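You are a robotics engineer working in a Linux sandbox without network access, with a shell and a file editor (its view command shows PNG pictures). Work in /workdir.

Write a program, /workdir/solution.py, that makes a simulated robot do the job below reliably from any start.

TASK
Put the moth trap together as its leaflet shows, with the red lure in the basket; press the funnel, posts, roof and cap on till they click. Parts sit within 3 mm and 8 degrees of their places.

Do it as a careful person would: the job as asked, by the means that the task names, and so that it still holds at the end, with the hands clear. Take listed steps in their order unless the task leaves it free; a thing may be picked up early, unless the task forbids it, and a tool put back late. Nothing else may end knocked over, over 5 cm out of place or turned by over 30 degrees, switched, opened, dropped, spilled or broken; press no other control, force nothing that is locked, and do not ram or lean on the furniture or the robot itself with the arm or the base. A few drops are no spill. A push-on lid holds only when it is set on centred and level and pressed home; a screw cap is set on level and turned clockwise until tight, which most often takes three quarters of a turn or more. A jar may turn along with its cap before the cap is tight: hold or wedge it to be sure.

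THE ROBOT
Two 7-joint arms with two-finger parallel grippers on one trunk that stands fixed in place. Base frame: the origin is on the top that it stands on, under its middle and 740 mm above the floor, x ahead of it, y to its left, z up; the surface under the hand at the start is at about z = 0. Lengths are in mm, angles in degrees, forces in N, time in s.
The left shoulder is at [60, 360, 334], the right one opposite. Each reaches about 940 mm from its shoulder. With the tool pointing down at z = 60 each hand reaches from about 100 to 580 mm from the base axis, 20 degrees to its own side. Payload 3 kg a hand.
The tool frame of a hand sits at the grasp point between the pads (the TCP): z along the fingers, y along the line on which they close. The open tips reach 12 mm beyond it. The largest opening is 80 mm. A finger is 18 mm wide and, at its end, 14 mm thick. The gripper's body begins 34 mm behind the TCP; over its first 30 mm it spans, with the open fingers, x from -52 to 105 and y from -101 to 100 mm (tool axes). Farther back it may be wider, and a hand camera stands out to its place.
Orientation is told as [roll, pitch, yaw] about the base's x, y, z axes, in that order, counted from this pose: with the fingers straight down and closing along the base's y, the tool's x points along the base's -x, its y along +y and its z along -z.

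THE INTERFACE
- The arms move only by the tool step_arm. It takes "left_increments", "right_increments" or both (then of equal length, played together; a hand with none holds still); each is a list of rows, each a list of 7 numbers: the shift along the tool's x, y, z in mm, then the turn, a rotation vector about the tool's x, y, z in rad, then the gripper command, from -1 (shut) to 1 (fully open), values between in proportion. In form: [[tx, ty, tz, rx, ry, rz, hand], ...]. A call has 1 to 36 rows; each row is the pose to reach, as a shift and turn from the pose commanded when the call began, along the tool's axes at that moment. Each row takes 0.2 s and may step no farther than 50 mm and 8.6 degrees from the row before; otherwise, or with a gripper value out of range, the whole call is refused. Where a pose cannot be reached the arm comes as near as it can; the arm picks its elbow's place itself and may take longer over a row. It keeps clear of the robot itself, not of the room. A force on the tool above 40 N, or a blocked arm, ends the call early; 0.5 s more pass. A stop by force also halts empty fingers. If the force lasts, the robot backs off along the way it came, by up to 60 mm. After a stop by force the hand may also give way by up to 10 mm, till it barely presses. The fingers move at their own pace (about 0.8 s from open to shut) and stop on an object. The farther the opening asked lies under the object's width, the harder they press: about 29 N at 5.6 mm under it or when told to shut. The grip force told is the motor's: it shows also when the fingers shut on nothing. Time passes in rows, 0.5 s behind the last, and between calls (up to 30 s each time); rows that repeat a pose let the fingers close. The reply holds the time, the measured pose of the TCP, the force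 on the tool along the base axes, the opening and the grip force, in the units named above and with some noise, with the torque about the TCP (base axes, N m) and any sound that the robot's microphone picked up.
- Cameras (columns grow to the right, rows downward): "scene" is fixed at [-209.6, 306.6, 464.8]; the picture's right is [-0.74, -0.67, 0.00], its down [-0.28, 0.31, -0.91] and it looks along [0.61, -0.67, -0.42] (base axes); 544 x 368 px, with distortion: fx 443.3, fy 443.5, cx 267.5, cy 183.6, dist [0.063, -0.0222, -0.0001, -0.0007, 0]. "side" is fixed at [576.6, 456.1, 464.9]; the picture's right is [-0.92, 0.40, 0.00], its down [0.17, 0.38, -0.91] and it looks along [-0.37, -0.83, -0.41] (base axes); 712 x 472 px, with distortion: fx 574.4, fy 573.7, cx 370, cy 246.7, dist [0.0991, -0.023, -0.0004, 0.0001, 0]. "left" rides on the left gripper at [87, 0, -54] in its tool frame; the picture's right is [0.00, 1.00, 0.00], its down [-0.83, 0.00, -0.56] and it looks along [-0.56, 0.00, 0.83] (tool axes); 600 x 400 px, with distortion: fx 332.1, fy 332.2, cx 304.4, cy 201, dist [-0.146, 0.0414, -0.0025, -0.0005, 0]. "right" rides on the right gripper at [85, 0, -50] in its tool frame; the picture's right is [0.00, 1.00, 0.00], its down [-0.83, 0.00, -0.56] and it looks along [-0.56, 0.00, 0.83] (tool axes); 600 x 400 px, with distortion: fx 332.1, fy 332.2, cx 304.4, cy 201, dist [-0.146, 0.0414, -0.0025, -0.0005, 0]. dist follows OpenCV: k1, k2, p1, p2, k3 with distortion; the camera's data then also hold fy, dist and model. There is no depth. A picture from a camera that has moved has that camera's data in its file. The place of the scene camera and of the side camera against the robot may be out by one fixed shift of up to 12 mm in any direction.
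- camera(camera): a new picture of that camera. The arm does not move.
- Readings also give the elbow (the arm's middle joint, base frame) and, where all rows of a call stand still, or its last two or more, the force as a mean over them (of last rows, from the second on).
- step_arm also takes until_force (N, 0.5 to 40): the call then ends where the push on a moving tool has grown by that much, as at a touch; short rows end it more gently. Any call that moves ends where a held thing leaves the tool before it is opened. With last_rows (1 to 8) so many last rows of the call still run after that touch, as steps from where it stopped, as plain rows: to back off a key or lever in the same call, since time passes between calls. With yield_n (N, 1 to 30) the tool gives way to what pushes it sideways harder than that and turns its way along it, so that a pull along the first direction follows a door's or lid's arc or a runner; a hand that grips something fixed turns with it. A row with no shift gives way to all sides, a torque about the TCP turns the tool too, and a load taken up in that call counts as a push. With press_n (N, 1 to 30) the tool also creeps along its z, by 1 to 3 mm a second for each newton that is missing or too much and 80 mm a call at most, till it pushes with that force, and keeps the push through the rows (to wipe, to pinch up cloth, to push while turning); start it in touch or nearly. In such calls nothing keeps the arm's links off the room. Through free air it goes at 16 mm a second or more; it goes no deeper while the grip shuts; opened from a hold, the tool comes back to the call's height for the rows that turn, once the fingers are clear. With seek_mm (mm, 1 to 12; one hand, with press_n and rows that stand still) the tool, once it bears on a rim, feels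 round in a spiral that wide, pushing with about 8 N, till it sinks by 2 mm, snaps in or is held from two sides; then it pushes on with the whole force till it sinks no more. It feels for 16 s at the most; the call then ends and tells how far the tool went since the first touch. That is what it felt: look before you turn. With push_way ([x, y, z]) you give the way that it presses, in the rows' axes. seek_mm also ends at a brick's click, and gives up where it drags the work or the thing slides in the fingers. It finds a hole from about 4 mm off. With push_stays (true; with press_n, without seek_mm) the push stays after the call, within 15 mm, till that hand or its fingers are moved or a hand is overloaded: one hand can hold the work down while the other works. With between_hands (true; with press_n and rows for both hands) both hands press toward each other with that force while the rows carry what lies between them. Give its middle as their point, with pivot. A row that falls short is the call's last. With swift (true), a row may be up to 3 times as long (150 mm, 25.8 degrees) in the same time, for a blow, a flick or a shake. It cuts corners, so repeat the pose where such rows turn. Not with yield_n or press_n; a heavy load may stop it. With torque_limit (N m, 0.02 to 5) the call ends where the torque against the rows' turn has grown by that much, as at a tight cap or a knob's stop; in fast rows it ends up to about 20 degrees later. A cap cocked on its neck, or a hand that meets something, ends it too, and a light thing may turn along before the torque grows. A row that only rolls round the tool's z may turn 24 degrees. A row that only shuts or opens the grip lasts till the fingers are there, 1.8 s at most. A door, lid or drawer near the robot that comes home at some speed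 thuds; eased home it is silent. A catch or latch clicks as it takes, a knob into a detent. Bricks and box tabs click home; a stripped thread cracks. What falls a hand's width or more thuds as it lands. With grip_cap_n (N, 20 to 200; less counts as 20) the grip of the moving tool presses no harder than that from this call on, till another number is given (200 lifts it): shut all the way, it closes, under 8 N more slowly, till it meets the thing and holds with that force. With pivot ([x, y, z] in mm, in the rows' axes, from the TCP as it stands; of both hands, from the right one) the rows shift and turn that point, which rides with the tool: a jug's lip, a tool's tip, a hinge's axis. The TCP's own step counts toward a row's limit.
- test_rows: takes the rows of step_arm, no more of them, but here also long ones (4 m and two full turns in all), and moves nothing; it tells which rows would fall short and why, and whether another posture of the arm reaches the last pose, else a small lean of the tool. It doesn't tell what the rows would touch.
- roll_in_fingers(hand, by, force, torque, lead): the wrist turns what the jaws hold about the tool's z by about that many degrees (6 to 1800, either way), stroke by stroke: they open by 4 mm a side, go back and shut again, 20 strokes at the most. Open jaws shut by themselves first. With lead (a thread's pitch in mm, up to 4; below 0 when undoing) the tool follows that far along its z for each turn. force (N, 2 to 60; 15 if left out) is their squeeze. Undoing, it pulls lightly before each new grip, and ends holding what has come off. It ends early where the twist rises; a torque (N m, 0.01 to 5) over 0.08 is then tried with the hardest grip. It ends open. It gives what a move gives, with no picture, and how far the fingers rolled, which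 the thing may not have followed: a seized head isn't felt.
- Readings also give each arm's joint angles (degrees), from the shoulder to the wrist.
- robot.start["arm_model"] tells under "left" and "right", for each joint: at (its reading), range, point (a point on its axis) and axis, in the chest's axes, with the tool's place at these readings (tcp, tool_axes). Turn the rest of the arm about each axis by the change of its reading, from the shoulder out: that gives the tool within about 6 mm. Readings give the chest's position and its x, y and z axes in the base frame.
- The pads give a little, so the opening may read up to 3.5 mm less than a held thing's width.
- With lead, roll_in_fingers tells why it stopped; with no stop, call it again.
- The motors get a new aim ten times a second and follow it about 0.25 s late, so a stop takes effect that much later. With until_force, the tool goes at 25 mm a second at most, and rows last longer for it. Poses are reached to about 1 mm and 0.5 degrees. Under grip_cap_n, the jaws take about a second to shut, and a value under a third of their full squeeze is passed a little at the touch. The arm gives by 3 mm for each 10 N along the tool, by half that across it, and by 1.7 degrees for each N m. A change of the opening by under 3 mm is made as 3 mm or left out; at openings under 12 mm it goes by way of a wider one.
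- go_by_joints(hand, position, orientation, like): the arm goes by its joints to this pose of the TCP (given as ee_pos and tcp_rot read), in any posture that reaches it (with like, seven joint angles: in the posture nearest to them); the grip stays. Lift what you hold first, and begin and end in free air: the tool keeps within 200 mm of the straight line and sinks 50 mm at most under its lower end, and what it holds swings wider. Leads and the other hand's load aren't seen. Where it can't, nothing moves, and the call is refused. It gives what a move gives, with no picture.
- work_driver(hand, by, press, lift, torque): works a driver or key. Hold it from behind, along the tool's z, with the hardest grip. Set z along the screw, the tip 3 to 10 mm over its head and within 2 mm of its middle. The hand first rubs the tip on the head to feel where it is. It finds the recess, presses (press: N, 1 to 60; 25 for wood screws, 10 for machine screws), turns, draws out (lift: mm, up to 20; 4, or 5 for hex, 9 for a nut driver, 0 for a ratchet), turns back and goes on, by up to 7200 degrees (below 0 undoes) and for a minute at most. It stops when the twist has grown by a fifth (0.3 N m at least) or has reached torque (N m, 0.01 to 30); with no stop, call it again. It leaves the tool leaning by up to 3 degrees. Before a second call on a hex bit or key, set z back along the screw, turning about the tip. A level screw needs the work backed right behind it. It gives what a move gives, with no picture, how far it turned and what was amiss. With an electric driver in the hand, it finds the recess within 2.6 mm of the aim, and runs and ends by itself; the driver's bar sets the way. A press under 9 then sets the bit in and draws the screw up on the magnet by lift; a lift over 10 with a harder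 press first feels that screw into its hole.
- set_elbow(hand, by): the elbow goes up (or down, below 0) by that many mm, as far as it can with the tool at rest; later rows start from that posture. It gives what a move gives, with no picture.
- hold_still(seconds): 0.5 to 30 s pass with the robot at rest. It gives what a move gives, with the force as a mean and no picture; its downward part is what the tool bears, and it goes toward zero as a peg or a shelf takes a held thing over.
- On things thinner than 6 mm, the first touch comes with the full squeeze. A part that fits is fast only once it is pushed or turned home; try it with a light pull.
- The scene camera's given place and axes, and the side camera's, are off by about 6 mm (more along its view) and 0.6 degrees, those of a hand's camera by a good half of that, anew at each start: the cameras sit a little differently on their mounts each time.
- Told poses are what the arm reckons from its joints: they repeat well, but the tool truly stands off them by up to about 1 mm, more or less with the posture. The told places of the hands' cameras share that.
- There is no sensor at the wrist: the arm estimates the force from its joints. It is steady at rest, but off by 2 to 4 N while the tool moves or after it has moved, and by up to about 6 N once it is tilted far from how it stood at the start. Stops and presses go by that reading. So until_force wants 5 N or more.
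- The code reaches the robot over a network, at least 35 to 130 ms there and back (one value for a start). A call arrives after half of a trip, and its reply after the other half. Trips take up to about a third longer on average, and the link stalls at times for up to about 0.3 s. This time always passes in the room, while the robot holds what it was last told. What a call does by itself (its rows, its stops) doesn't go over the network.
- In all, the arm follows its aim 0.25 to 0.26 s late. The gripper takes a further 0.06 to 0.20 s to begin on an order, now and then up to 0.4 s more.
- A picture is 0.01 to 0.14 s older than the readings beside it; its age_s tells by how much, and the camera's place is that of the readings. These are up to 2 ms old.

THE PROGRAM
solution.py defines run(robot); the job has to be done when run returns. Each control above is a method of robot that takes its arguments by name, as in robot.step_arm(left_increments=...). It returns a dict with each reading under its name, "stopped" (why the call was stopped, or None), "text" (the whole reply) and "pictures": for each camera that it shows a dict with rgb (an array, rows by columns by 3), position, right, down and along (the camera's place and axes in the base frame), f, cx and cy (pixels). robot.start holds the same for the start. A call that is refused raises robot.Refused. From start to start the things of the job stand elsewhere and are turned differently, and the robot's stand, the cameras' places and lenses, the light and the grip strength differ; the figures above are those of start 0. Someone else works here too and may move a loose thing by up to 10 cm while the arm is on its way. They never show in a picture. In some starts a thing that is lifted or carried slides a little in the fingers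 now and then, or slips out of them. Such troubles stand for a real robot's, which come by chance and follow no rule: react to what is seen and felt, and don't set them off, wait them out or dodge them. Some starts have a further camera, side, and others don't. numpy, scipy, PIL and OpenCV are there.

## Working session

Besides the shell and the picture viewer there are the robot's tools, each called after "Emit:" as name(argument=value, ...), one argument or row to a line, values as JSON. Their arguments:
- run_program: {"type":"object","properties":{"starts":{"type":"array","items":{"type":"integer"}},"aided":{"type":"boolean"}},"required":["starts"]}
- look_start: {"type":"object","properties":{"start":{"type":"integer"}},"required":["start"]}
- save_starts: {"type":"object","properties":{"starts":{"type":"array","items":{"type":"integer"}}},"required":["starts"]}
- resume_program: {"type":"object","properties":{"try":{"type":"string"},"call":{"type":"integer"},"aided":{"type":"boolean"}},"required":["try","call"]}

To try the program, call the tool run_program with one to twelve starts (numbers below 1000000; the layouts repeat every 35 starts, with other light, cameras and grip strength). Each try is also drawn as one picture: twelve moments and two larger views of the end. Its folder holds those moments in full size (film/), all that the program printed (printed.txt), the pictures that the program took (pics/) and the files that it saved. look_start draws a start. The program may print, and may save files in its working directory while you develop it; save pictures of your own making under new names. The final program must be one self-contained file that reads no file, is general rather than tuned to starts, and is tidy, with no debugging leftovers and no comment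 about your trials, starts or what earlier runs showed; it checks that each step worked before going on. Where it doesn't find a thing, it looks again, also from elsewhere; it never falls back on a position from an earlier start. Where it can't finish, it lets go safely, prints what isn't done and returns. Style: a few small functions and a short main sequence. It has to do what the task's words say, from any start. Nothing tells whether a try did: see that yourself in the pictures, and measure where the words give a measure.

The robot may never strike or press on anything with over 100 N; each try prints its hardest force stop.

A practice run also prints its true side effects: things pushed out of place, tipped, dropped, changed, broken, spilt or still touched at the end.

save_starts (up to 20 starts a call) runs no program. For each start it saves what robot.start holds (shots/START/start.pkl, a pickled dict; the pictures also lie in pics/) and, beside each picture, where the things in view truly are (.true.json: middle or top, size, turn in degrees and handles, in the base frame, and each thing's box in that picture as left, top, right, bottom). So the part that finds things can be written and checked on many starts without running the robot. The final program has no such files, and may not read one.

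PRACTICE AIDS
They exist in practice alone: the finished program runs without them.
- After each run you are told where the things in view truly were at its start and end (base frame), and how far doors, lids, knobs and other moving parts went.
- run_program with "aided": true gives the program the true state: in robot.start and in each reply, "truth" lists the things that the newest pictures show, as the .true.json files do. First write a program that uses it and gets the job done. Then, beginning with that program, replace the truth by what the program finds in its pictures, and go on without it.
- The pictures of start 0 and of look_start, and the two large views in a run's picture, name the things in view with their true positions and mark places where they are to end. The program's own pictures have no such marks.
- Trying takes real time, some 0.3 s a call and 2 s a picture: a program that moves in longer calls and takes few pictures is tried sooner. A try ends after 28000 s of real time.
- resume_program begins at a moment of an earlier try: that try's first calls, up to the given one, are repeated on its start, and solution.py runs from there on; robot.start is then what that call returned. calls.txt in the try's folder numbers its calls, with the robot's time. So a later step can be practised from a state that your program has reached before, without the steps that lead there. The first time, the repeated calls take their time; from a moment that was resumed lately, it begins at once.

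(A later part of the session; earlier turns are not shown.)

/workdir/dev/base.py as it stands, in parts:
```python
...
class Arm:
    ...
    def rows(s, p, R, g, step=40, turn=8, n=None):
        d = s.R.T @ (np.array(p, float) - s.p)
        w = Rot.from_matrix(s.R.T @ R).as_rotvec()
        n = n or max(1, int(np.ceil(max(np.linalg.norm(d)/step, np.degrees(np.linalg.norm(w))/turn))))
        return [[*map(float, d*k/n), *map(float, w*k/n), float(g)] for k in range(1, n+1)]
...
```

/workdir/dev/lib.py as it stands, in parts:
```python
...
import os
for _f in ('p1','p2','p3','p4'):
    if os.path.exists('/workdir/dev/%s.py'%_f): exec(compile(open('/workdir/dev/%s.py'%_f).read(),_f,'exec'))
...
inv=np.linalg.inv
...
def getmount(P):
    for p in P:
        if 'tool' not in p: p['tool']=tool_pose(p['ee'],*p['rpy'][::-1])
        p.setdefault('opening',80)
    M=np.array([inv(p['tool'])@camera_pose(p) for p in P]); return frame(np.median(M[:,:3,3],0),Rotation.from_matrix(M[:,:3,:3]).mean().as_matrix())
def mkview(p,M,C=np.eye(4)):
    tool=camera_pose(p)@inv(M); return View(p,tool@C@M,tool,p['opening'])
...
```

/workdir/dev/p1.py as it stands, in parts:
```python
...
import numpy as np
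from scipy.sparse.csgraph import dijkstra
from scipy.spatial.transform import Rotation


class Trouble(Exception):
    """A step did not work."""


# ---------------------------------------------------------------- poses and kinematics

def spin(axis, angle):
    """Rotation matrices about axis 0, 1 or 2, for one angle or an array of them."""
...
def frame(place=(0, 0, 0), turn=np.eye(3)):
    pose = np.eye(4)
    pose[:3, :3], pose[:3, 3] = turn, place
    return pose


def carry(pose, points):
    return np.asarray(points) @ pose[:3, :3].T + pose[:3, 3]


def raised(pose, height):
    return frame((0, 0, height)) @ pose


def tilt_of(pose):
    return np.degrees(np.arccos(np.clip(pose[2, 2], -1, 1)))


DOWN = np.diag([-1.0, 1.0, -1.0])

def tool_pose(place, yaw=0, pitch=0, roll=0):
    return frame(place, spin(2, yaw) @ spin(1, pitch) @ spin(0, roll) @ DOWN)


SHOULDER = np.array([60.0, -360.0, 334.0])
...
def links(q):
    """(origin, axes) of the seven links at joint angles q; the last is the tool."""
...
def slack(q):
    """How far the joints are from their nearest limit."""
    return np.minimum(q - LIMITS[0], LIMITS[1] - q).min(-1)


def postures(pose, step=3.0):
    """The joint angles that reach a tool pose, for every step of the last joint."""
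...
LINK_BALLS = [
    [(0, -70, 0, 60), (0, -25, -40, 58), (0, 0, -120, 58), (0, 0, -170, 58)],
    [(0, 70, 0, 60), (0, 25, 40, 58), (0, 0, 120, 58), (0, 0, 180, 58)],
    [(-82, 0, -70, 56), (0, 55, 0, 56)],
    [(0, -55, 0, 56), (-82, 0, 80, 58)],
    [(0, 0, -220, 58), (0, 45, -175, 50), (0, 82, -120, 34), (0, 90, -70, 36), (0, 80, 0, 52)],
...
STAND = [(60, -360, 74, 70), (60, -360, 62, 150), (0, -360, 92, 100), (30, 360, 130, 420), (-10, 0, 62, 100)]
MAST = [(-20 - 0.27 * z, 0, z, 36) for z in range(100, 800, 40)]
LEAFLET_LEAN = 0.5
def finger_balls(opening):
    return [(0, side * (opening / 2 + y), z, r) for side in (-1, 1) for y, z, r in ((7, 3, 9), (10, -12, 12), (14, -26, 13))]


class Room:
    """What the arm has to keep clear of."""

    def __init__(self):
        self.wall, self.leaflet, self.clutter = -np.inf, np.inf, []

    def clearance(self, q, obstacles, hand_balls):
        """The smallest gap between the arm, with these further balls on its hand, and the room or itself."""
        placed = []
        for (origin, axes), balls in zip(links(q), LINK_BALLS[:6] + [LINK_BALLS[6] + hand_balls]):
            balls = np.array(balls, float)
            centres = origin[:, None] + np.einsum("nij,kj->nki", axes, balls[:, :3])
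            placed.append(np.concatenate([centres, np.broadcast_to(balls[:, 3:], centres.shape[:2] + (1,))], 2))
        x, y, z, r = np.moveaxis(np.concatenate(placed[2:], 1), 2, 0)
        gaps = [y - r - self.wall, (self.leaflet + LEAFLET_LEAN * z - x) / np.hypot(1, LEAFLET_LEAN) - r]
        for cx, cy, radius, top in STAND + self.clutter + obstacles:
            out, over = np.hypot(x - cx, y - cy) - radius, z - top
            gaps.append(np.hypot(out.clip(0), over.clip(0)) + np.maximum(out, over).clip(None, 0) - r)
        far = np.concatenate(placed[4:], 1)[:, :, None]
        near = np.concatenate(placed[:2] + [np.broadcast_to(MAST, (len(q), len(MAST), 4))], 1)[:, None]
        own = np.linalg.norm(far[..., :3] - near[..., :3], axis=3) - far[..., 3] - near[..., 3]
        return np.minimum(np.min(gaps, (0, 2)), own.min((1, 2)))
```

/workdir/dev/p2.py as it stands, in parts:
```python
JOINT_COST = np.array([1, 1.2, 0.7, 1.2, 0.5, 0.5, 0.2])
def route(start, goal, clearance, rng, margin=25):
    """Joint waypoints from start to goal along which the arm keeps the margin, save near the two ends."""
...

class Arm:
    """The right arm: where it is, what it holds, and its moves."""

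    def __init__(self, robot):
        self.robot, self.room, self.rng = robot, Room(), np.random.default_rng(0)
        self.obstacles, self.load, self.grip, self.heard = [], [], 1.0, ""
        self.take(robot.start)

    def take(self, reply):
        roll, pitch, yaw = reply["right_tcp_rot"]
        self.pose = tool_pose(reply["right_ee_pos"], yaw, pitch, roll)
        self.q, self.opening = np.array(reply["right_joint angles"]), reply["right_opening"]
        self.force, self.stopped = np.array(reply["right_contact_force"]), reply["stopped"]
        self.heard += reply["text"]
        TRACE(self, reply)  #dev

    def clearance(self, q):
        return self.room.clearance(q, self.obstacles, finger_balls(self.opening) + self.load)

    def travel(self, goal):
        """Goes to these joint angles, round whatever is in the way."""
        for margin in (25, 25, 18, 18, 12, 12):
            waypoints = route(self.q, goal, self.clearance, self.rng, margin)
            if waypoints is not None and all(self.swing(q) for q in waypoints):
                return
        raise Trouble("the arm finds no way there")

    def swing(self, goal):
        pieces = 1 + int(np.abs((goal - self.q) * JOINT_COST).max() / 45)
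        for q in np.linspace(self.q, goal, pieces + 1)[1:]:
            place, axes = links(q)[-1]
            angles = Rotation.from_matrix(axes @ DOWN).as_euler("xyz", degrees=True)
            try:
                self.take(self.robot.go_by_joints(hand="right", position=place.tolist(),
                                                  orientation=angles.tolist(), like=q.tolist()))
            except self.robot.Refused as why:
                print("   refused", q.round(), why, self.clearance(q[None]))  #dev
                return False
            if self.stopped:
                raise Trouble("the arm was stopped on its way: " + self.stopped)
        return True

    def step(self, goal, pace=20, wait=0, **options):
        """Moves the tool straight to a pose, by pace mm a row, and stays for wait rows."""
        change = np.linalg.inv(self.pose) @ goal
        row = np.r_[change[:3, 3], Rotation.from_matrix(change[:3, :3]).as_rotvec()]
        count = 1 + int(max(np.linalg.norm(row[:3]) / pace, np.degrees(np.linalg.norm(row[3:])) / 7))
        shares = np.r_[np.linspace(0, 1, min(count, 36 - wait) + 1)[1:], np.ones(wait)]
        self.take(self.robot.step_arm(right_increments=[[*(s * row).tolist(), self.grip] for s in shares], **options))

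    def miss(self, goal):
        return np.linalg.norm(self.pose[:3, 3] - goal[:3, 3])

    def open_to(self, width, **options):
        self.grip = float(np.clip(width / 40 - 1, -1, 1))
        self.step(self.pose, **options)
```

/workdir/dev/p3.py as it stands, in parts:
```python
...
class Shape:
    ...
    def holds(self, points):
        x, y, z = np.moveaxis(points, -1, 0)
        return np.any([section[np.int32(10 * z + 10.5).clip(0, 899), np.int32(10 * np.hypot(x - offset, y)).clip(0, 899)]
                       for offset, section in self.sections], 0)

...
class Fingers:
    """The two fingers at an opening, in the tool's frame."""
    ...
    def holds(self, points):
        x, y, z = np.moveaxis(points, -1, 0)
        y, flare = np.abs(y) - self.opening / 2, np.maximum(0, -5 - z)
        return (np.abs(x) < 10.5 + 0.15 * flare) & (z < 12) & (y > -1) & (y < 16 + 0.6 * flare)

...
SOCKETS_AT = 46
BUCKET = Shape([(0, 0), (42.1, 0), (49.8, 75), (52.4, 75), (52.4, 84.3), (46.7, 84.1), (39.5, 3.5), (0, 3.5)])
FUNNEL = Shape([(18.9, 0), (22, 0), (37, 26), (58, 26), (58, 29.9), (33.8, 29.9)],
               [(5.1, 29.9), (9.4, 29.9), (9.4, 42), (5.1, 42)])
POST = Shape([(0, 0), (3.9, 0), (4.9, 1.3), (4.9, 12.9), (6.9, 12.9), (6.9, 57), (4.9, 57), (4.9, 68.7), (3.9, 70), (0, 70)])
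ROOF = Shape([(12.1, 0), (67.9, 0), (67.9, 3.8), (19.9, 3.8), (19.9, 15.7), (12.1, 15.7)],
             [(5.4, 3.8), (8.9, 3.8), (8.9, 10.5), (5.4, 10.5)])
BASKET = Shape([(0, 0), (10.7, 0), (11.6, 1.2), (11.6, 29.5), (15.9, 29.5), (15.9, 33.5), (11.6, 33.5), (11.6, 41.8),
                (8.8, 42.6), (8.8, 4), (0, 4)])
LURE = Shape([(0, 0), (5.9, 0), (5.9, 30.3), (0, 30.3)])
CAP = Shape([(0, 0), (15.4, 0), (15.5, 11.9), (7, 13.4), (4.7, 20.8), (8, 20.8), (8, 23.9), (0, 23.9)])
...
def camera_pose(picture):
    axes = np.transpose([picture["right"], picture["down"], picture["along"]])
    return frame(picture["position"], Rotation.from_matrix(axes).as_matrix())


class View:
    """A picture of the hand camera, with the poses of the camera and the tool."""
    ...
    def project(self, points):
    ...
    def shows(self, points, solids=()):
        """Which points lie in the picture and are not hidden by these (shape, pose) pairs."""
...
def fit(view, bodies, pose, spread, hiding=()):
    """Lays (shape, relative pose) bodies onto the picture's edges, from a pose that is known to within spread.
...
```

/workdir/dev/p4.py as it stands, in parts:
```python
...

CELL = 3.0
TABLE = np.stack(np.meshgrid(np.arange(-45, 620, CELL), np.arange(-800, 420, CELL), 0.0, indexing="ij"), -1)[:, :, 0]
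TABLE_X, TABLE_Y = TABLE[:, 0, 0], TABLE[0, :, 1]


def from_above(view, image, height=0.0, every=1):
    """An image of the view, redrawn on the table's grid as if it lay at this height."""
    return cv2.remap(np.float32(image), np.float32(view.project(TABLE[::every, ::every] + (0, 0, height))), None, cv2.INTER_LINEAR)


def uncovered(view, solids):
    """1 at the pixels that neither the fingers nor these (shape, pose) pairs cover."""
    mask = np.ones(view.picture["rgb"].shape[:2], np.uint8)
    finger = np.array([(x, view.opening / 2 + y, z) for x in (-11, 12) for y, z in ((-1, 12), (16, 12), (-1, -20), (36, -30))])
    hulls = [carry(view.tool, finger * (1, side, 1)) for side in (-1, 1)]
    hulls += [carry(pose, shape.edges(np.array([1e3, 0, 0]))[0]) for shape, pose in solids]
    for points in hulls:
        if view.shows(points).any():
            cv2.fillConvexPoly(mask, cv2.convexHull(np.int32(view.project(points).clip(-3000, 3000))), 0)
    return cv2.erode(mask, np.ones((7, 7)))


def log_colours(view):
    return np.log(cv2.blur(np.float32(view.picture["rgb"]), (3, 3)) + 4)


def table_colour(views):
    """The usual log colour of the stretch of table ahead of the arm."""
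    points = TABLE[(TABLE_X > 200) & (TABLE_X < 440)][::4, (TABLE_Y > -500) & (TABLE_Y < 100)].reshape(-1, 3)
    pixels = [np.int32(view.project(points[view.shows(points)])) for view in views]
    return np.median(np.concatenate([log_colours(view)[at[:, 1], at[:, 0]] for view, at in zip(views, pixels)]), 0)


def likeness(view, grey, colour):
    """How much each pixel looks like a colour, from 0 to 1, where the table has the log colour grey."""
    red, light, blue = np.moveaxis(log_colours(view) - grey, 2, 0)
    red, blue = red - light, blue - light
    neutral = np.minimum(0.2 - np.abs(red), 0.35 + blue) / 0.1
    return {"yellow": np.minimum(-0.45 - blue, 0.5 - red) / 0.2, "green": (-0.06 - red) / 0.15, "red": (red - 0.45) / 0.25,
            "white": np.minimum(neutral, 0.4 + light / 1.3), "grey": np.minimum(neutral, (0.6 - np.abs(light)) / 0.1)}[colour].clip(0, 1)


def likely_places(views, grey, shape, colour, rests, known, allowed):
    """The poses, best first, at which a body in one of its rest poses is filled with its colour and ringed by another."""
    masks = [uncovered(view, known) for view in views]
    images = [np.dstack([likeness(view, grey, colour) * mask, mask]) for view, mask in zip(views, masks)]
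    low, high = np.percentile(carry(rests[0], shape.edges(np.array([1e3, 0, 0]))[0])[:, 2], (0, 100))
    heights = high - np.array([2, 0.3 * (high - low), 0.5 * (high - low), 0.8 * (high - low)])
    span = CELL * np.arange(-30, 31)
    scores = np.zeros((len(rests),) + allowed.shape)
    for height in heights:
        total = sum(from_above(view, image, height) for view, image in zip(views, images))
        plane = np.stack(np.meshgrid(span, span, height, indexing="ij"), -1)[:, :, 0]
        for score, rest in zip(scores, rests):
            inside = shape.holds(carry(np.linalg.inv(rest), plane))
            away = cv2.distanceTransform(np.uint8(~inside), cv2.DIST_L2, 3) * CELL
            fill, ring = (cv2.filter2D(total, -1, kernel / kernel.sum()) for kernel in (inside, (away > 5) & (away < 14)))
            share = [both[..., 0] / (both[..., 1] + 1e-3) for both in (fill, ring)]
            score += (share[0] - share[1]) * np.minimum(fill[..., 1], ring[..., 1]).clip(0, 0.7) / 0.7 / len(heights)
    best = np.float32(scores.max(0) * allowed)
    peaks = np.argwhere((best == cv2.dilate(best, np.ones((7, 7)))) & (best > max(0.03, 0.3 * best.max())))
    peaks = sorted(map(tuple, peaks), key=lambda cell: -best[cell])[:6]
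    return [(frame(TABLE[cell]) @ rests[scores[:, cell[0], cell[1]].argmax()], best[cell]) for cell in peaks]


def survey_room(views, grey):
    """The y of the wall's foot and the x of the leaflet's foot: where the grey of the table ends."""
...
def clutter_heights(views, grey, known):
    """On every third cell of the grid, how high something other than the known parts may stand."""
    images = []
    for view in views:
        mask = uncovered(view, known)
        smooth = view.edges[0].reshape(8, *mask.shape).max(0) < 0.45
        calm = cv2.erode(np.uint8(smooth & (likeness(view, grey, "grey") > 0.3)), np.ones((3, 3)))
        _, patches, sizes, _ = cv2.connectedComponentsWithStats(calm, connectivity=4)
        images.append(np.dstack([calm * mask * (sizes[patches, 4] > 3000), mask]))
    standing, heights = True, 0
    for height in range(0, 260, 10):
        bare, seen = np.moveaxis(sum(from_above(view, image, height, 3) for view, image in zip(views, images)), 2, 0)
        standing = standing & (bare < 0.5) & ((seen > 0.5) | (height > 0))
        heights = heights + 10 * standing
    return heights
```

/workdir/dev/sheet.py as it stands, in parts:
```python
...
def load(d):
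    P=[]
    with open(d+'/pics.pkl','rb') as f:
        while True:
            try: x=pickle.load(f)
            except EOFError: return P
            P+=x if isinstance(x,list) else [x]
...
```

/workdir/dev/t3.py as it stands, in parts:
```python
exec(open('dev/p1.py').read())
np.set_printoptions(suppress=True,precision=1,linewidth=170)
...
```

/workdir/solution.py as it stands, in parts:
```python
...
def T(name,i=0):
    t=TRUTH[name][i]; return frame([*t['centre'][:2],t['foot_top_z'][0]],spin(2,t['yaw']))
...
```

View /workdir/v/a.png

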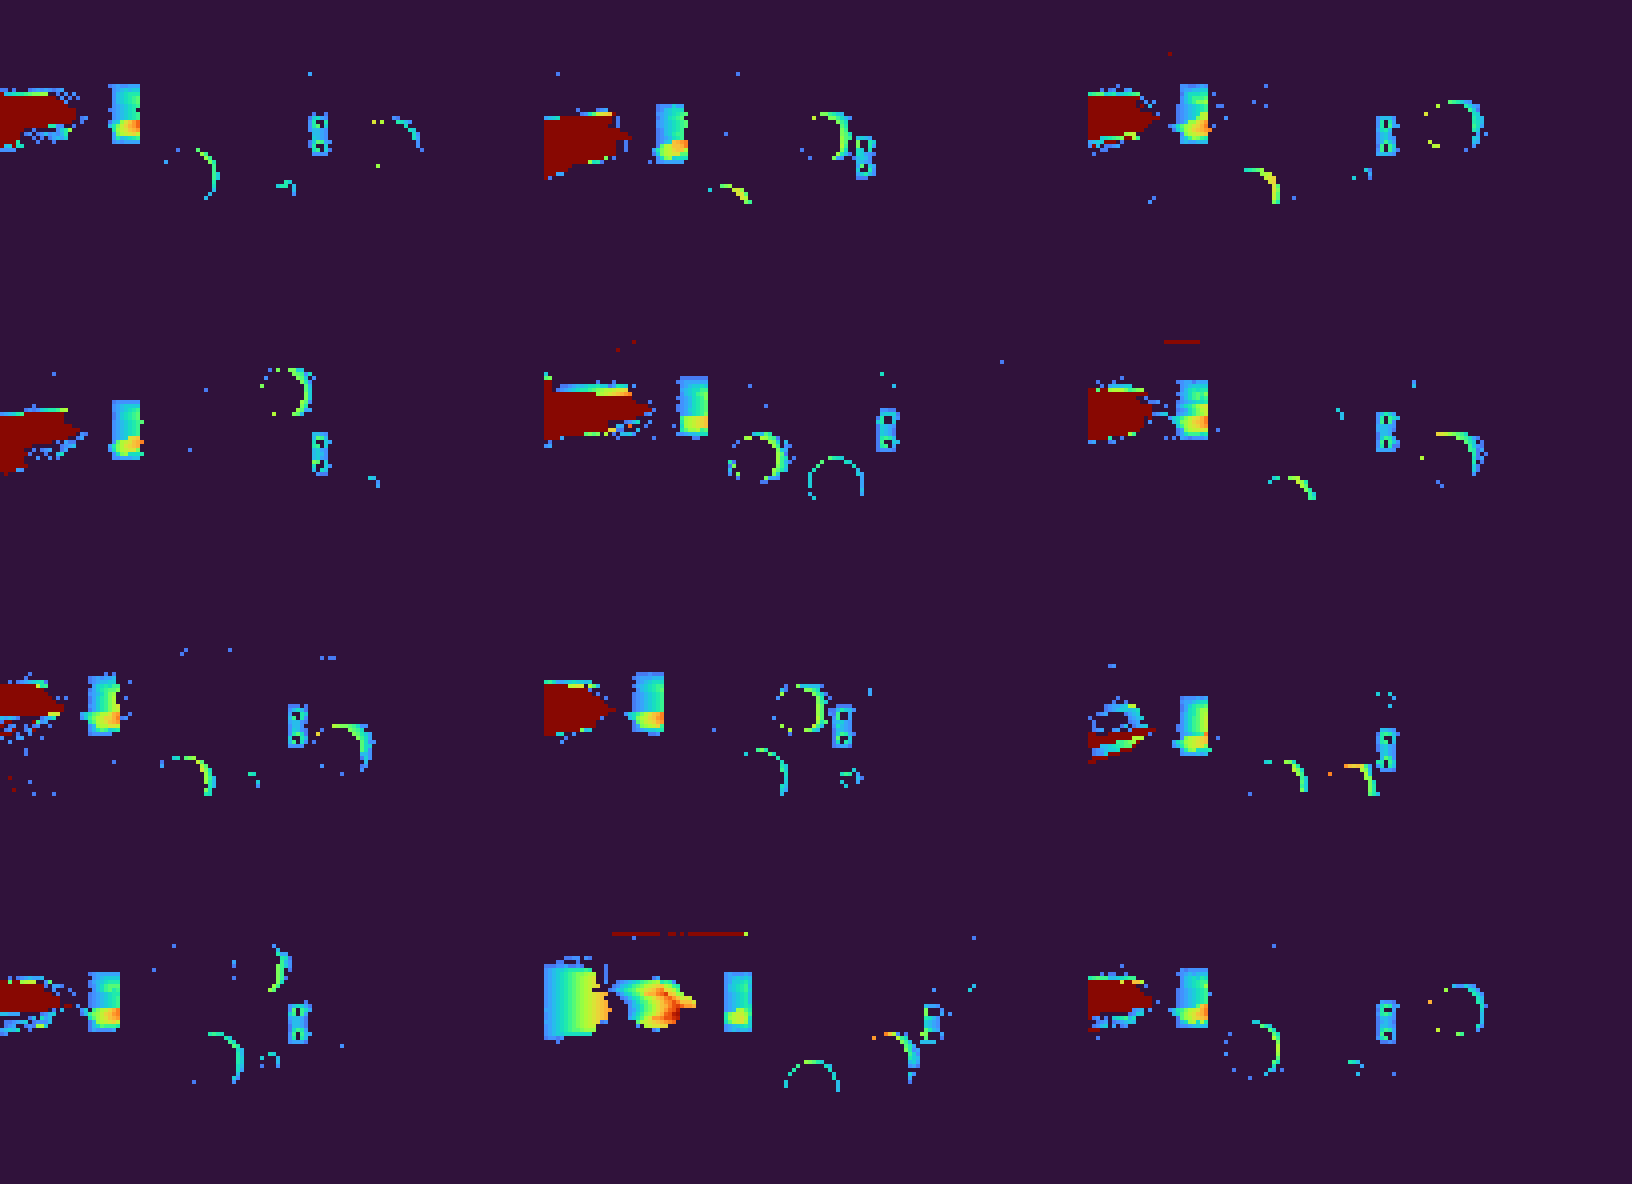

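```bash
cd /workdir; python3 - <<'E'
s=open('dev/p1.py').read()
s=s.replace("from scipy.sparse.csgraph import dijkstra\n","from scipy.ndimage import distance_transform_edt\nfrom scipy.sparse.csgraph import dijkstra\n")
s=s.replace('''class Trouble(Exception):
    """A step did not work."""
''','''class Trouble(Exception):
    """A step did not work."""


class Lost(Trouble):
    """The held part is no longer in the fingers."""
''')
s=s.replace('''DOWN = np.diag''','''def yaw_of(pose):
    return np.degrees(np.arctan2(pose[1, 0], pose[0, 0]))


DOWN = np.diag''')
a=s.index("class Room:")
s=s[:a]+'''CELL = 3.0
TABLE = np.stack(np.meshgrid(np.arange(-45, 620, CELL), np.arange(-800, 420, CELL), 0.0, indexing="ij"), -1)[:, :, 0]
TABLE_X, TABLE_Y = TABLE[:, 0, 0], TABLE[0, :, 1]
COARSE = TABLE[::3, ::3]


class Room:
    """What the arm keeps clear of: the wall at a y, the leaflet's foot at an x, and heights on the coarse grid."""

    def __init__(self, wall, leaflet, heights):
        self.wall, self.leaflet, self.heights = wall, leaflet, heights
        free = np.arange(0, 400, 3 * CELL) >= heights[..., None]
        free[0, -1, 0] = False
        self.to_clutter = 3 * CELL * (distance_transform_edt(free) - 0.5)

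    def clearance(self, q, obstacles, hand_balls, floor=0):
        """The smallest gap between the arm, with these further balls on its hand, and the room or itself."""
        placed = []
        for (origin, axes), balls in zip(links(q), LINK_BALLS[:6] + [LINK_BALLS[6] + hand_balls]):
            balls = np.array(balls, float)
            centres = origin[:, None] + np.einsum("nij,kj->nki", axes, balls[:, :3])
            placed.append(np.concatenate([centres, np.broadcast_to(balls[:, 3:], centres.shape[:2] + (1,))], 2))
        balls = np.concatenate(placed[2:], 1)
        x, y, z, r = np.moveaxis(balls, 2, 0)
        cells = np.int32((balls[..., :3] - COARSE[0, 0]) / (3 * CELL) + 0.5).clip(0, np.array(self.to_clutter.shape) - 1)
        gaps = [z - floor, y - self.wall, (self.leaflet + LEAFLET_LEAN * z - x) / np.hypot(1, LEAFLET_LEAN),
                self.to_clutter[tuple(np.moveaxis(cells, 2, 0))]]
        for cx, cy, radius, top in STAND + obstacles:
            out, over = np.hypot(x - cx, y - cy) - radius, z - top
            gaps.append(np.hypot(out.clip(0), over.clip(0)) + np.maximum(out, over).clip(None, 0))
        far = np.concatenate(placed[4:], 1)[:, :, None]
        near = np.concatenate(placed[:2] + [np.broadcast_to(MAST, (len(q), len(MAST), 4))], 1)[:, None]
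        own = np.linalg.norm(far[..., :3] - near[..., :3], axis=3) - far[..., 3] - near[..., 3]
        return np.minimum((np.min(gaps, 0) - r).min(1), own.min((1, 2)))
'''
open('dev/p1.py','w').write(s)

s=open('dev/p2.py').read()
a=s.index("class Arm:")
s=s[:a]+'''class Arm:
    """The right arm: where it is, what it carries, and its moves."""

    def __init__(self, robot, obstacles):
        self.robot, self.obstacles, self.rng = robot, obstacles, np.random.default_rng(0)
        self.room = Room(SHOULDER[1] - 170, 460, np.where(COARSE[..., 0] > 200, 160, 0))
        self.load, self.grip, self.heard = [], 1.0, ""
        self.take(robot.start)

    def take(self, reply):
        roll, pitch, yaw = reply["right_tcp_rot"]
        self.pose = tool_pose(reply["right_ee_pos"], yaw, pitch, roll)
        self.q, self.opening = np.array(reply["right_joint angles"]), reply["right_opening"]
        self.stopped = reply["stopped"]
        self.heard += reply["text"]
        TRACE(self, reply)  #dev
        if self.load and self.grip < -0.99 and ("left the tool" in reply["text"] or self.opening < self.held_width - 4):
            raise Lost("the part slipped out of the fingers")

    def clearance(self, q):
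        return self.room.clearance(q, self.obstacles(), finger_balls(self.opening) + self.load)

    def choose(self, options, rise=0, fingers=None):
        """Of (pose, cost) options, the index of the best one, and the joint angles for it raised by rise.

        Fingers is the opening and the obstacles that the fingers have to keep clear of at the pose itself.
        """
        best, obstacles = (-np.inf, None, None), self.obstacles()
        for index, (pose, cost) in sorted(enumerate(options), key=lambda option: option[1][1]):
            if best[0] > 38 - cost:
                break
            low, high = postures(pose), postures(raised(pose, rise))
            if not len(low) or not len(high):
                continue
            high = high[np.abs(low[:, None] - high).sum(2).argmin(1)]
            lean = np.abs(np.sin(np.radians(low[:, 1])) * np.sin(np.radians(low[:, 2])))
            score = (2 * np.minimum(slack(low), slack(high)).clip(0, 8) - 60 * lean - 10 * (np.abs(low[:, 4]) > 90)
                     - 0.03 * (np.abs(high - self.q) * JOINT_COST).sum(1) - 3 * (np.abs(low - high).max(1) - 30).clip(0) - cost)
            few = np.argsort(-score)[:30]
            gap = np.minimum(self.room.clearance(low[few], obstacles, []), self.clearance(high[few]) + 5)
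            if fingers:
                gap = np.minimum(gap, self.room.clearance(low[few], fingers[1], finger_balls(fingers[0]), -50) + 12)
            score = score[few] + gap.clip(None, 25) + 4 * (gap - 12).clip(None, 0) - 1000 * (gap < -5)
            if score.max() > best[0]:
                best = (score.max(), index, high[few[score.argmax()]])
                why = gap[score.argmax()], cost  #dev
        if best[0] < -500:
            raise Trouble("the arm cannot get there without touching something")
        LOG("   choose", round(best[0]), "gap, cost", np.round(why), best[2].round())  #dev
        return best[1:]

    def travel(self, goal):
        """Goes to these joint angles, round whatever is in the way."""
        for margin in (25, 25, 25, 18, 18, 18, 12, 12, 12):
            waypoints = route(self.q, goal, self.clearance, self.rng, margin)
            if waypoints is not None and all(self.swing(q) for q in waypoints):
                return
        raise Trouble("the arm finds no way there")

    def swing(self, goal):
        pieces = 1 + int(np.abs((goal - self.q) * JOINT_COST).max() / 45)
        for q in np.linspace(self.q, goal, pieces + 1)[1:]:
            place, axes = links(q)[-1]
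            angles = Rotation.from_matrix(axes @ DOWN).as_euler("xyz", degrees=True)
            try:
                self.take(self.robot.go_by_joints(hand="right", position=place.tolist(),
                                                  orientation=angles.tolist(), like=q.tolist()))
            except self.robot.Refused as why:
                LOG("   refused", q.round(), why, self.clearance(q[None]))  #dev
                return False
            if self.stopped:
                raise Trouble("the arm was stopped on its way")
            if np.abs((self.q - q) * JOINT_COST).max() > 20:
                LOG("   strayed", q.round())  #dev
                return False
        return True

    def step(self, goal, pace=15, wait=0, **options):
        """Moves the tool straight to a pose, by pace mm a row, and stays for wait rows."""
        change = np.linalg.inv(self.pose) @ goal
        row = np.r_[change[:3, 3], Rotation.from_matrix(change[:3, :3]).as_rotvec()]
        count = 1 + int(max(np.linalg.norm(row[:3]) / pace, np.degrees(np.linalg.norm(row[3:])) / 6))
        shares = np.r_[np.linspace(0, 1, min(count, 36 - wait) + 1)[1:], np.ones(wait)]
        self.take(self.robot.step_arm(right_increments=[[*(s * row).tolist(), self.grip] for s in shares], **options))

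    def miss(self, goal):
        return np.linalg.norm(self.pose[:3, 3] - goal[:3, 3])

    def press(self, force):
        """Pushes straight down for two seconds; tells whether something clicked."""
        self.heard = ""
        self.step(self.pose, wait=10, press_n=force, push_way=(-self.pose[2, :3]).tolist())
        return "snap" in self.heard or "click" in self.heard

    def open_to(self, width):
        self.grip = float(np.clip(width / 40 - 1, -1, 1))
        self.step(self.pose)


def park_left_arm(robot):
    """Lifts the left hand and takes it to its own side."""
    reply = robot.start
    for goal in ([*reply["left_ee_pos"][:2], 450], [400, 380, 480]):
        roll, pitch, yaw = reply["left_tcp_rot"]
        shift = carry(np.linalg.inv(tool_pose(reply["left_ee_pos"], yaw, pitch, roll)), goal)
        shares = np.linspace(0, 1, 2 + int(np.linalg.norm(shift) / 40))[1:]
        reply = robot.step_arm(left_increments=[[*(share * shift).tolist(), 0, 0, 0, 1] for share in shares])
    if reply["left_ee_pos"][1] < 250:
        raise Trouble("the left arm does not get out of the way")
'''
open('dev/p2.py','w').write(s)

s=open('dev/p4.py').read()
a=s.index("CELL = 3.0"); b=s.index("def from_above")
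s=s[:a]+s[b:]
s=s.replace("def from_above(view, image, height=0.0, every=1):","def from_above(view, image, height=0.0, grid=TABLE):").replace("TABLE[::every, ::every] + (0, 0, height)","grid + (0, 0, height)").replace("from_above(view, image, height, 3)","from_above(view, image, height, COARSE)")
s=s.replace("key=lambda cell: -best[cell])[:6]","key=lambda cell: -best[cell])[:12 if colour == \"white\" else 4]")
s=s.replace("return [(frame(TABLE[cell]) @ rests[scores[:, cell[0], cell[1]].argmax()], best[cell]) for cell in peaks]","return [frame(TABLE[cell]) @ rests[scores[:, cell[0], cell[1]].argmax()] for cell in peaks]")
s=s.replace("""    return heights
""","""    return cv2.morphologyEx(np.float32(heights), cv2.MORPH_OPEN, np.ones((3, 3)))
""")
open('dev/p4.py','w').write(s)
E
cat > dev/p5.py <<'E'


# ---------------------------------------------------------------- the job

ALL_ROUND = range(0, 360, 15)
# Places of the tool (x, y, z), yaw and pitch from which the hand camera sees the table.
OUTLOOKS = [((400, -400, 380), 0, 40), ((330, -300, 340), 0, 50), ((430, -220, 380), 0, 25),
            ((340, -100, 380), 20, 42), ((420, 0, 380), 20, 28), ((260, 80, 380), 55, 40)]
ON_TABLE = np.array([1, 1, 0.7, 0.3, 0.3, 1])
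HOVER = 50


class Part:
    """A part of the trap: how it looks, where it is gripped, where it belongs, and where it is now.

    The fingers close on a width, at a distance off the part's axis, with their tips at a height over its foot.
    The foot of the part meets the trap at the height rim, slides in freely down to tight, and ends at its seat.
    """

    def __init__(self, name, shape, colour, width, off, tips, seat, rim, tight, clicks=False):
        self.name, self.shape, self.colour, self.clicks = name, shape, colour, clicks
        self.width, self.off, self.tips = width, off, tips
        self.seat, self.rim, self.tight = frame(seat), rim, tight
        self.pose, self.mounted = None, False

    def grips(self):
        """The tool poses, in the part's frame, by which it can be held, each with a cost."""
        if self.shape is BUCKET:
            turns = [(around, yaw, 0) for around in ALL_ROUND for yaw in (90, 270)]
        elif self.shape is FUNNEL:
            turns = [(around, yaw + skew, abs(skew) / 4) for around in (0, 180) for yaw in (90, 270) for skew in range(-60, 61, 20)]
        elif self.shape is ROOF:
            turns = [(0, yaw + skew, 0) for yaw in (0, 180) for skew in range(-45, 46, 15)]
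        else:
            turns = [(0, yaw, 0) for yaw in ALL_ROUND]
        return [(frame(turn=spin(2, around)) @ tool_pose((self.off, 0, self.tips + spin(1, abs(pitch))[0] @ (12, 0, 9)), yaw, pitch),
                 cost + 0.7 * abs(pitch)) for around, yaw, cost in turns for pitch in (0, 12, -12, 24, -24, 36, -36)]

    def rests(self):
        """The poses, over the origin, in which it can stand."""
        return [raised(np.eye(4), 4 if self.shape is POST else 0)]

    def body(self):
        return self.shape, self.pose

    def cylinder(self):
        """An upright cylinder (x, y, radius, top) round the part."""
        ends = carry(self.pose, [(0, 0, 0), (0, 0, self.shape.height)])
        lying = np.sin(np.radians(tilt_of(self.pose)))
        return (*ends.mean(0)[:2], self.shape.radius + lying * self.shape.height / 2, ends[:, 2].max() + lying * self.shape.radius)

    def balls(self):
        """Balls (x, y, z, radius) that cover the part, in its frame."""
        radius = min(self.shape.radius, 16)
        ring = spin(2, np.arange(0, 360, 30 if radius < self.shape.radius else 360)) @ (self.shape.radius - radius, 0, 0)
        return [(*(spot + (0, 0, z)), radius) for spot in ring for z in np.arange(min(radius, 8), self.shape.height, 1.6 * radius)]


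def trap_parts():
    """The parts in the order of the leaflet."""
    return [Part("bucket", BUCKET, "white", 6, 49.3, 64, (0, 0, 0), 0, 0),
            Part("funnel", FUNNEL, "yellow", 18, SOCKETS_AT, 31.3, (0, 0, 58.6), 84.3, 60, clicks=True),
            Part("first post", POST, "green", 14, 0, 38, (SOCKETS_AT, 0, 88.7), 100.6, 90.5, clicks=True),
            Part("second post", POST, "green", 14, 0, 38, (-SOCKETS_AT, 0, 88.7), 100.6, 90.5, clicks=True),
            Part("roof", ROOF, "green", 39.5, 0, 5.3, (0, 0, 146), 158.7, 147.5, clicks=True),
            Part("basket", BASKET, "white", 22, 0, 34.5, (0, 0, 132.7), 161.7, 161),
            Part("red lure", LURE, "red", 11, 0, 19, (0, 0, 137), 175.3, 137),
            Part("cap", CAP, "yellow", 30, 0, 2.5, (0, 0, 167.3), 175.3, 169, clicks=True)]


class Bench:
    """The work place: the arm, its camera, the parts, and the trap that grows out of them."""

    def __init__(self, robot):
        self.robot, self.parts = robot, trap_parts()
        self.held = self.hold = self.trap = self.grey = None
        self.arm = Arm(robot, self.obstacles)
        self.mount = self.told_mount = np.linalg.inv(self.arm.pose) @ camera_pose(robot.start["pictures"]["right"])

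    def others(self, *but):
        return [part for part in self.parts if part.pose is not None and part is not self.held and part not in but]

    def obstacles(self, *but):
        return [part.cylinder() for part in self.others(*but)]

    def built(self):
        return [part for part in self.parts if part.mounted]

    def hiding(self, view, *but):
        """The bodies that may hide something in this view."""
        return [part.body() for part in self.others(*but)] + ([(self.held.shape, view.tool @ self.hold)] if self.held else [])

    # ------------------------------------------------------------ looking

    def look(self):
        picture = self.robot.camera(camera="right")["pictures"]["right"]
        self.arm.pose = camera_pose(picture) @ np.linalg.inv(self.told_mount)
        return View(picture, self.arm.pose @ self.mount, self.arm.pose, self.arm.opening)

    def look_from(self, place, yaw, pitch):
        self.arm.travel(self.arm.choose([(tool_pose(place, yaw, pitch), 0)])[1])
        return self.look()

    def calibrate(self, views):
        """Finds how the camera sits on the hand from where it sees the finger pads."""
        fits = [fit(view, [(Fingers(view.opening), np.eye(4))], view.tool, (4, 4, 4, 0.15, 0.15, 0.15), None) for view in views]
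        errors = np.array([np.linalg.inv(pose) @ view.tool for view, (pose, quality) in zip(views, fits) if quality > 0.55])
        if not len(errors):
            raise Trouble("the camera does not see the fingers")
        self.mount = frame(np.median(errors[:, :3, 3], 0), Rotation.from_matrix(errors[:, :3, :3]).mean().as_matrix()) @ self.told_mount
        LOG("calibration", six(self.mount @ np.linalg.inv(self.told_mount)), [round(float(q), 2) for _, q in fits])  #dev
        for view in views:
            view.eye = view.tool @ self.mount

    def survey(self):
        """Looks over the table for the parts and for what stands about."""
        self.arm.open_to(80)
        views = [self.look_from(*outlook) for outlook in OUTLOOKS]
        self.calibrate(views)
        self.grey = table_colour(views)
        wall, leaflet = survey_room(views, self.grey)
        self.arm.room.wall, self.arm.room.leaflet = wall, leaflet
        for part in sorted(self.parts, key=lambda part: -part.shape.radius):
            part.pose = self.spot(part, views, part.rests())
        heights = clutter_heights(views, self.grey, [part.body() for part in self.others()])
        x, y, _ = np.moveaxis(COARSE, 2, 0)
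        self.arm.room = Room(wall, leaflet, heights * (x > 170) * (x < leaflet - 15) * (y > wall + 15))
        LOG("room", wall, leaflet)  #dev

    def match(self, view, part, pose, spread, turning=False):
        """The pose of a part in a view, close to the given one, and how sure that is."""
        hiding = self.hiding(view, part, *(self.built() if part.mounted else []))
        pose, quality = fit(view, [(part.shape, np.eye(4))], pose, ON_TABLE * (spread, spread, 1, 1, 1, 3), hiding)
        if turning and len(part.shape.outlines) > 1:
            turns = [pose @ frame(turn=spin(2, turn)) for turn in range(0, 180, 12)]
            pose, quality = max((fit(view, [(part.shape, np.eye(4))], turned, (0.3, 0.3, 0.3, 0.1, 0.1, 5), hiding) for turned in turns),
                                key=lambda result: result[1])
        return pose, quality * colour_share(view, self.grey, part.shape, part.colour, pose, hiding)

    def spot(self, part, views, rests):
        """Where these views show a part, or None."""
        room, (x, y, _) = self.arm.room, np.moveaxis(TABLE, 2, 0)
        allowed = (x < room.leaflet - 5) & (y > room.wall + 5) & (y < 280)
        for cx, cy, radius, _ in STAND:
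            allowed &= np.hypot(x - cx, y - cy) > radius
        known = [body for view in views[-1:] for body in self.hiding(view, part, *(self.built() if part.mounted else []))]
        found = []
        for guess in likely_places(views, self.grey, part.shape, part.colour, rests, known, allowed):
            middle = carry(guess, [(0, 0, part.shape.height / 2)])
            near = sorted((view for view in views if view.shows(middle, [(Fingers(view.opening), view.tool)] + known)[0]),
                          key=lambda view: np.linalg.norm(view.project(middle) - (300, 170)))[:3]
            results = sorted(((*self.match(view, part, guess, 4), view) for view in near), key=lambda result: -result[1])[:2]
            if results:
                found.append((np.mean([result[1] for result in results]), results[0][0], results[0][2]))
        quality, pose, view = max(found, key=lambda result: result[0], default=(0, None, None))
        LOG("   spot", part.name, [(round(float(f[0]), 2), *f[1][:2, 3].round().astype(int).tolist()) for f in found])  #dev
        return self.match(view, part, pose, 1, turning=True)[0] if quality > SURE else None

    def search(self, part, rests):
        """Looks for a part from where the hand is, and then from all the outlooks, the nearest first."""
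        last = self.arm.pose if part.pose is None else part.pose
        pose = self.spot(part, [self.look()], rests)
        for lower in (0, 70):
            for (x, y, z), yaw, pitch in sorted(OUTLOOKS, key=lambda outlook: abs(outlook[0][1] - last[1, 3])):
                if pose is not None:
                    return pose
                pose = self.spot(part, [self.look_from((x, y, z - lower), yaw + lower / 3, pitch)], rests)
        raise Trouble("the %s is nowhere to be seen" % part.name)

    def set_trap(self, pose):
        self.trap = frame((*pose[:2, 3], 0), spin(2, yaw_of(pose)))
        for part in self.built():
            part.pose = self.trap @ part.seat

    def see_trap(self, view, spread):
        """Measures the trap in a view: its pose there, or None if it is not where it was."""
        built = self.built()
        turn = 1 if len(built) > 1 else 0.001
        pose, quality = fit(view, [(part.shape, part.seat) for part in built], self.trap,
                            ON_TABLE * (spread, spread, 1, 1, 1, turn * spread), self.hiding(view, *built))
        LOG("   trap", round(float(quality), 2), six(np.linalg.inv(self.trap) @ pose))  #dev
        if quality < SURE:
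            return None
        self.set_trap(pose @ raised(np.eye(4), built[-1].seat[2, 3]))
        return pose

    def see_held(self, view):
        """Measures how the part sits in the fingers; it may have slid."""
        body, hiding = [(self.held.shape, self.hold)], [part.body() for part in self.others()]
        kept, slid = (fit(view, body, view.tool, spread, hiding) for spread in ((0.3, 0.3, 0.3, 0.2, 0.2, 0.3), (3, 0.5, 4, 1.5, 5, 2)))
        LOG("   held", round(float(kept[1]), 2), six(np.linalg.inv(view.tool) @ kept[0]), round(float(slid[1]), 2), six(np.linalg.inv(view.tool) @ slid[0]))  #dev
        self.hold = np.linalg.inv(view.tool) @ (slid if slid[1] > kept[1] + 0.04 else kept)[0] @ self.hold
        self.carry_load()

    def carry_load(self):
        self.arm.load = [(*carry(self.hold, ball[:3]), ball[3]) for ball in self.held.balls()]
        self.arm.held_width = self.held.width

    # ------------------------------------------------------------ handling

    def take(self, part):
        """Grips a part where it stands and lifts it."""
        arm, opening = self.arm, min(part.width + 22, 80)
        arm.open_to(opening)
        for _ in range(6):
            if part.pose is None:
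                part.pose = self.search(part, part.rests())
            grips = part.grips()
            index, q = arm.choose([(upright(part.pose) @ grip, cost) for grip, cost in grips], HOVER, (opening, self.obstacles(part)))
            arm.travel(q)
            if self.close_in(part, grips[index][0]):
                break
        else:
            raise Trouble("the fingers do not get round the " + part.name)
        arm.open_to(0)
        if abs(arm.opening - part.width) > 3.5:
            raise Lost("the fingers missed the " + part.name)
        view = self.look()
        pose, quality = self.match(view, part, part.pose, 1)
        LOG("   gripped", round(float(quality), 2), six(np.linalg.inv(part.pose) @ pose))  #dev
        self.held, self.hold = part, np.linalg.inv(view.tool) @ pose
        self.carry_load()
        arm.step(raised(arm.pose, HOVER), pace=8, wait=1)

    def close_in(self, part, grip):
        """Lowers the open fingers round a part, looking on the way; False if it is not where it was thought to be."""
        arm, planned = self.arm, upright(part.pose) @ grip
        for height, spread, leeway in ((18, 4, 15), (0, 1, 3)):
            pose, quality = self.match(self.look(), part, part.pose, spread, turning=height > 0)
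            LOG("   close", part.name, round(float(quality), 2), six(np.linalg.inv(part.pose) @ pose))  #dev
            if quality < SURE:
                self.rise(planned)
                part.pose = self.search(part, part.rests())
                return False
            goal = raised(upright(pose) @ grip, part.pose[2, 3] - pose[2, 3])
            part.pose, moved = pose, np.linalg.norm(goal[:3, 3] - planned[:3, 3])
            if moved > leeway or (goal[:3, :3] * planned[:3, :3]).sum() < 2.9:
                self.rise(planned)
                return False
            planned = goal
            arm.step(raised(goal, height), pace=5, until_force=10)
            if arm.miss(raised(goal, height)) > 2.5:
                self.rise(planned)
                return False
        return True

    def rise(self, over):
        """Takes the hand straight up until it hovers over a pose."""
        height = over[2, 3] + HOVER - self.arm.pose[2, 3]
        if height > 3:
            self.arm.step(raised(self.arm.pose, height), pace=10)

    def let_go(self):
        part, self.arm.load, self.held = self.held, [], None
        part.pose = self.arm.pose @ self.hold
        self.arm.open_to(part.width + 20)
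        self.rise(self.arm.pose)

    def set_down(self, pose):
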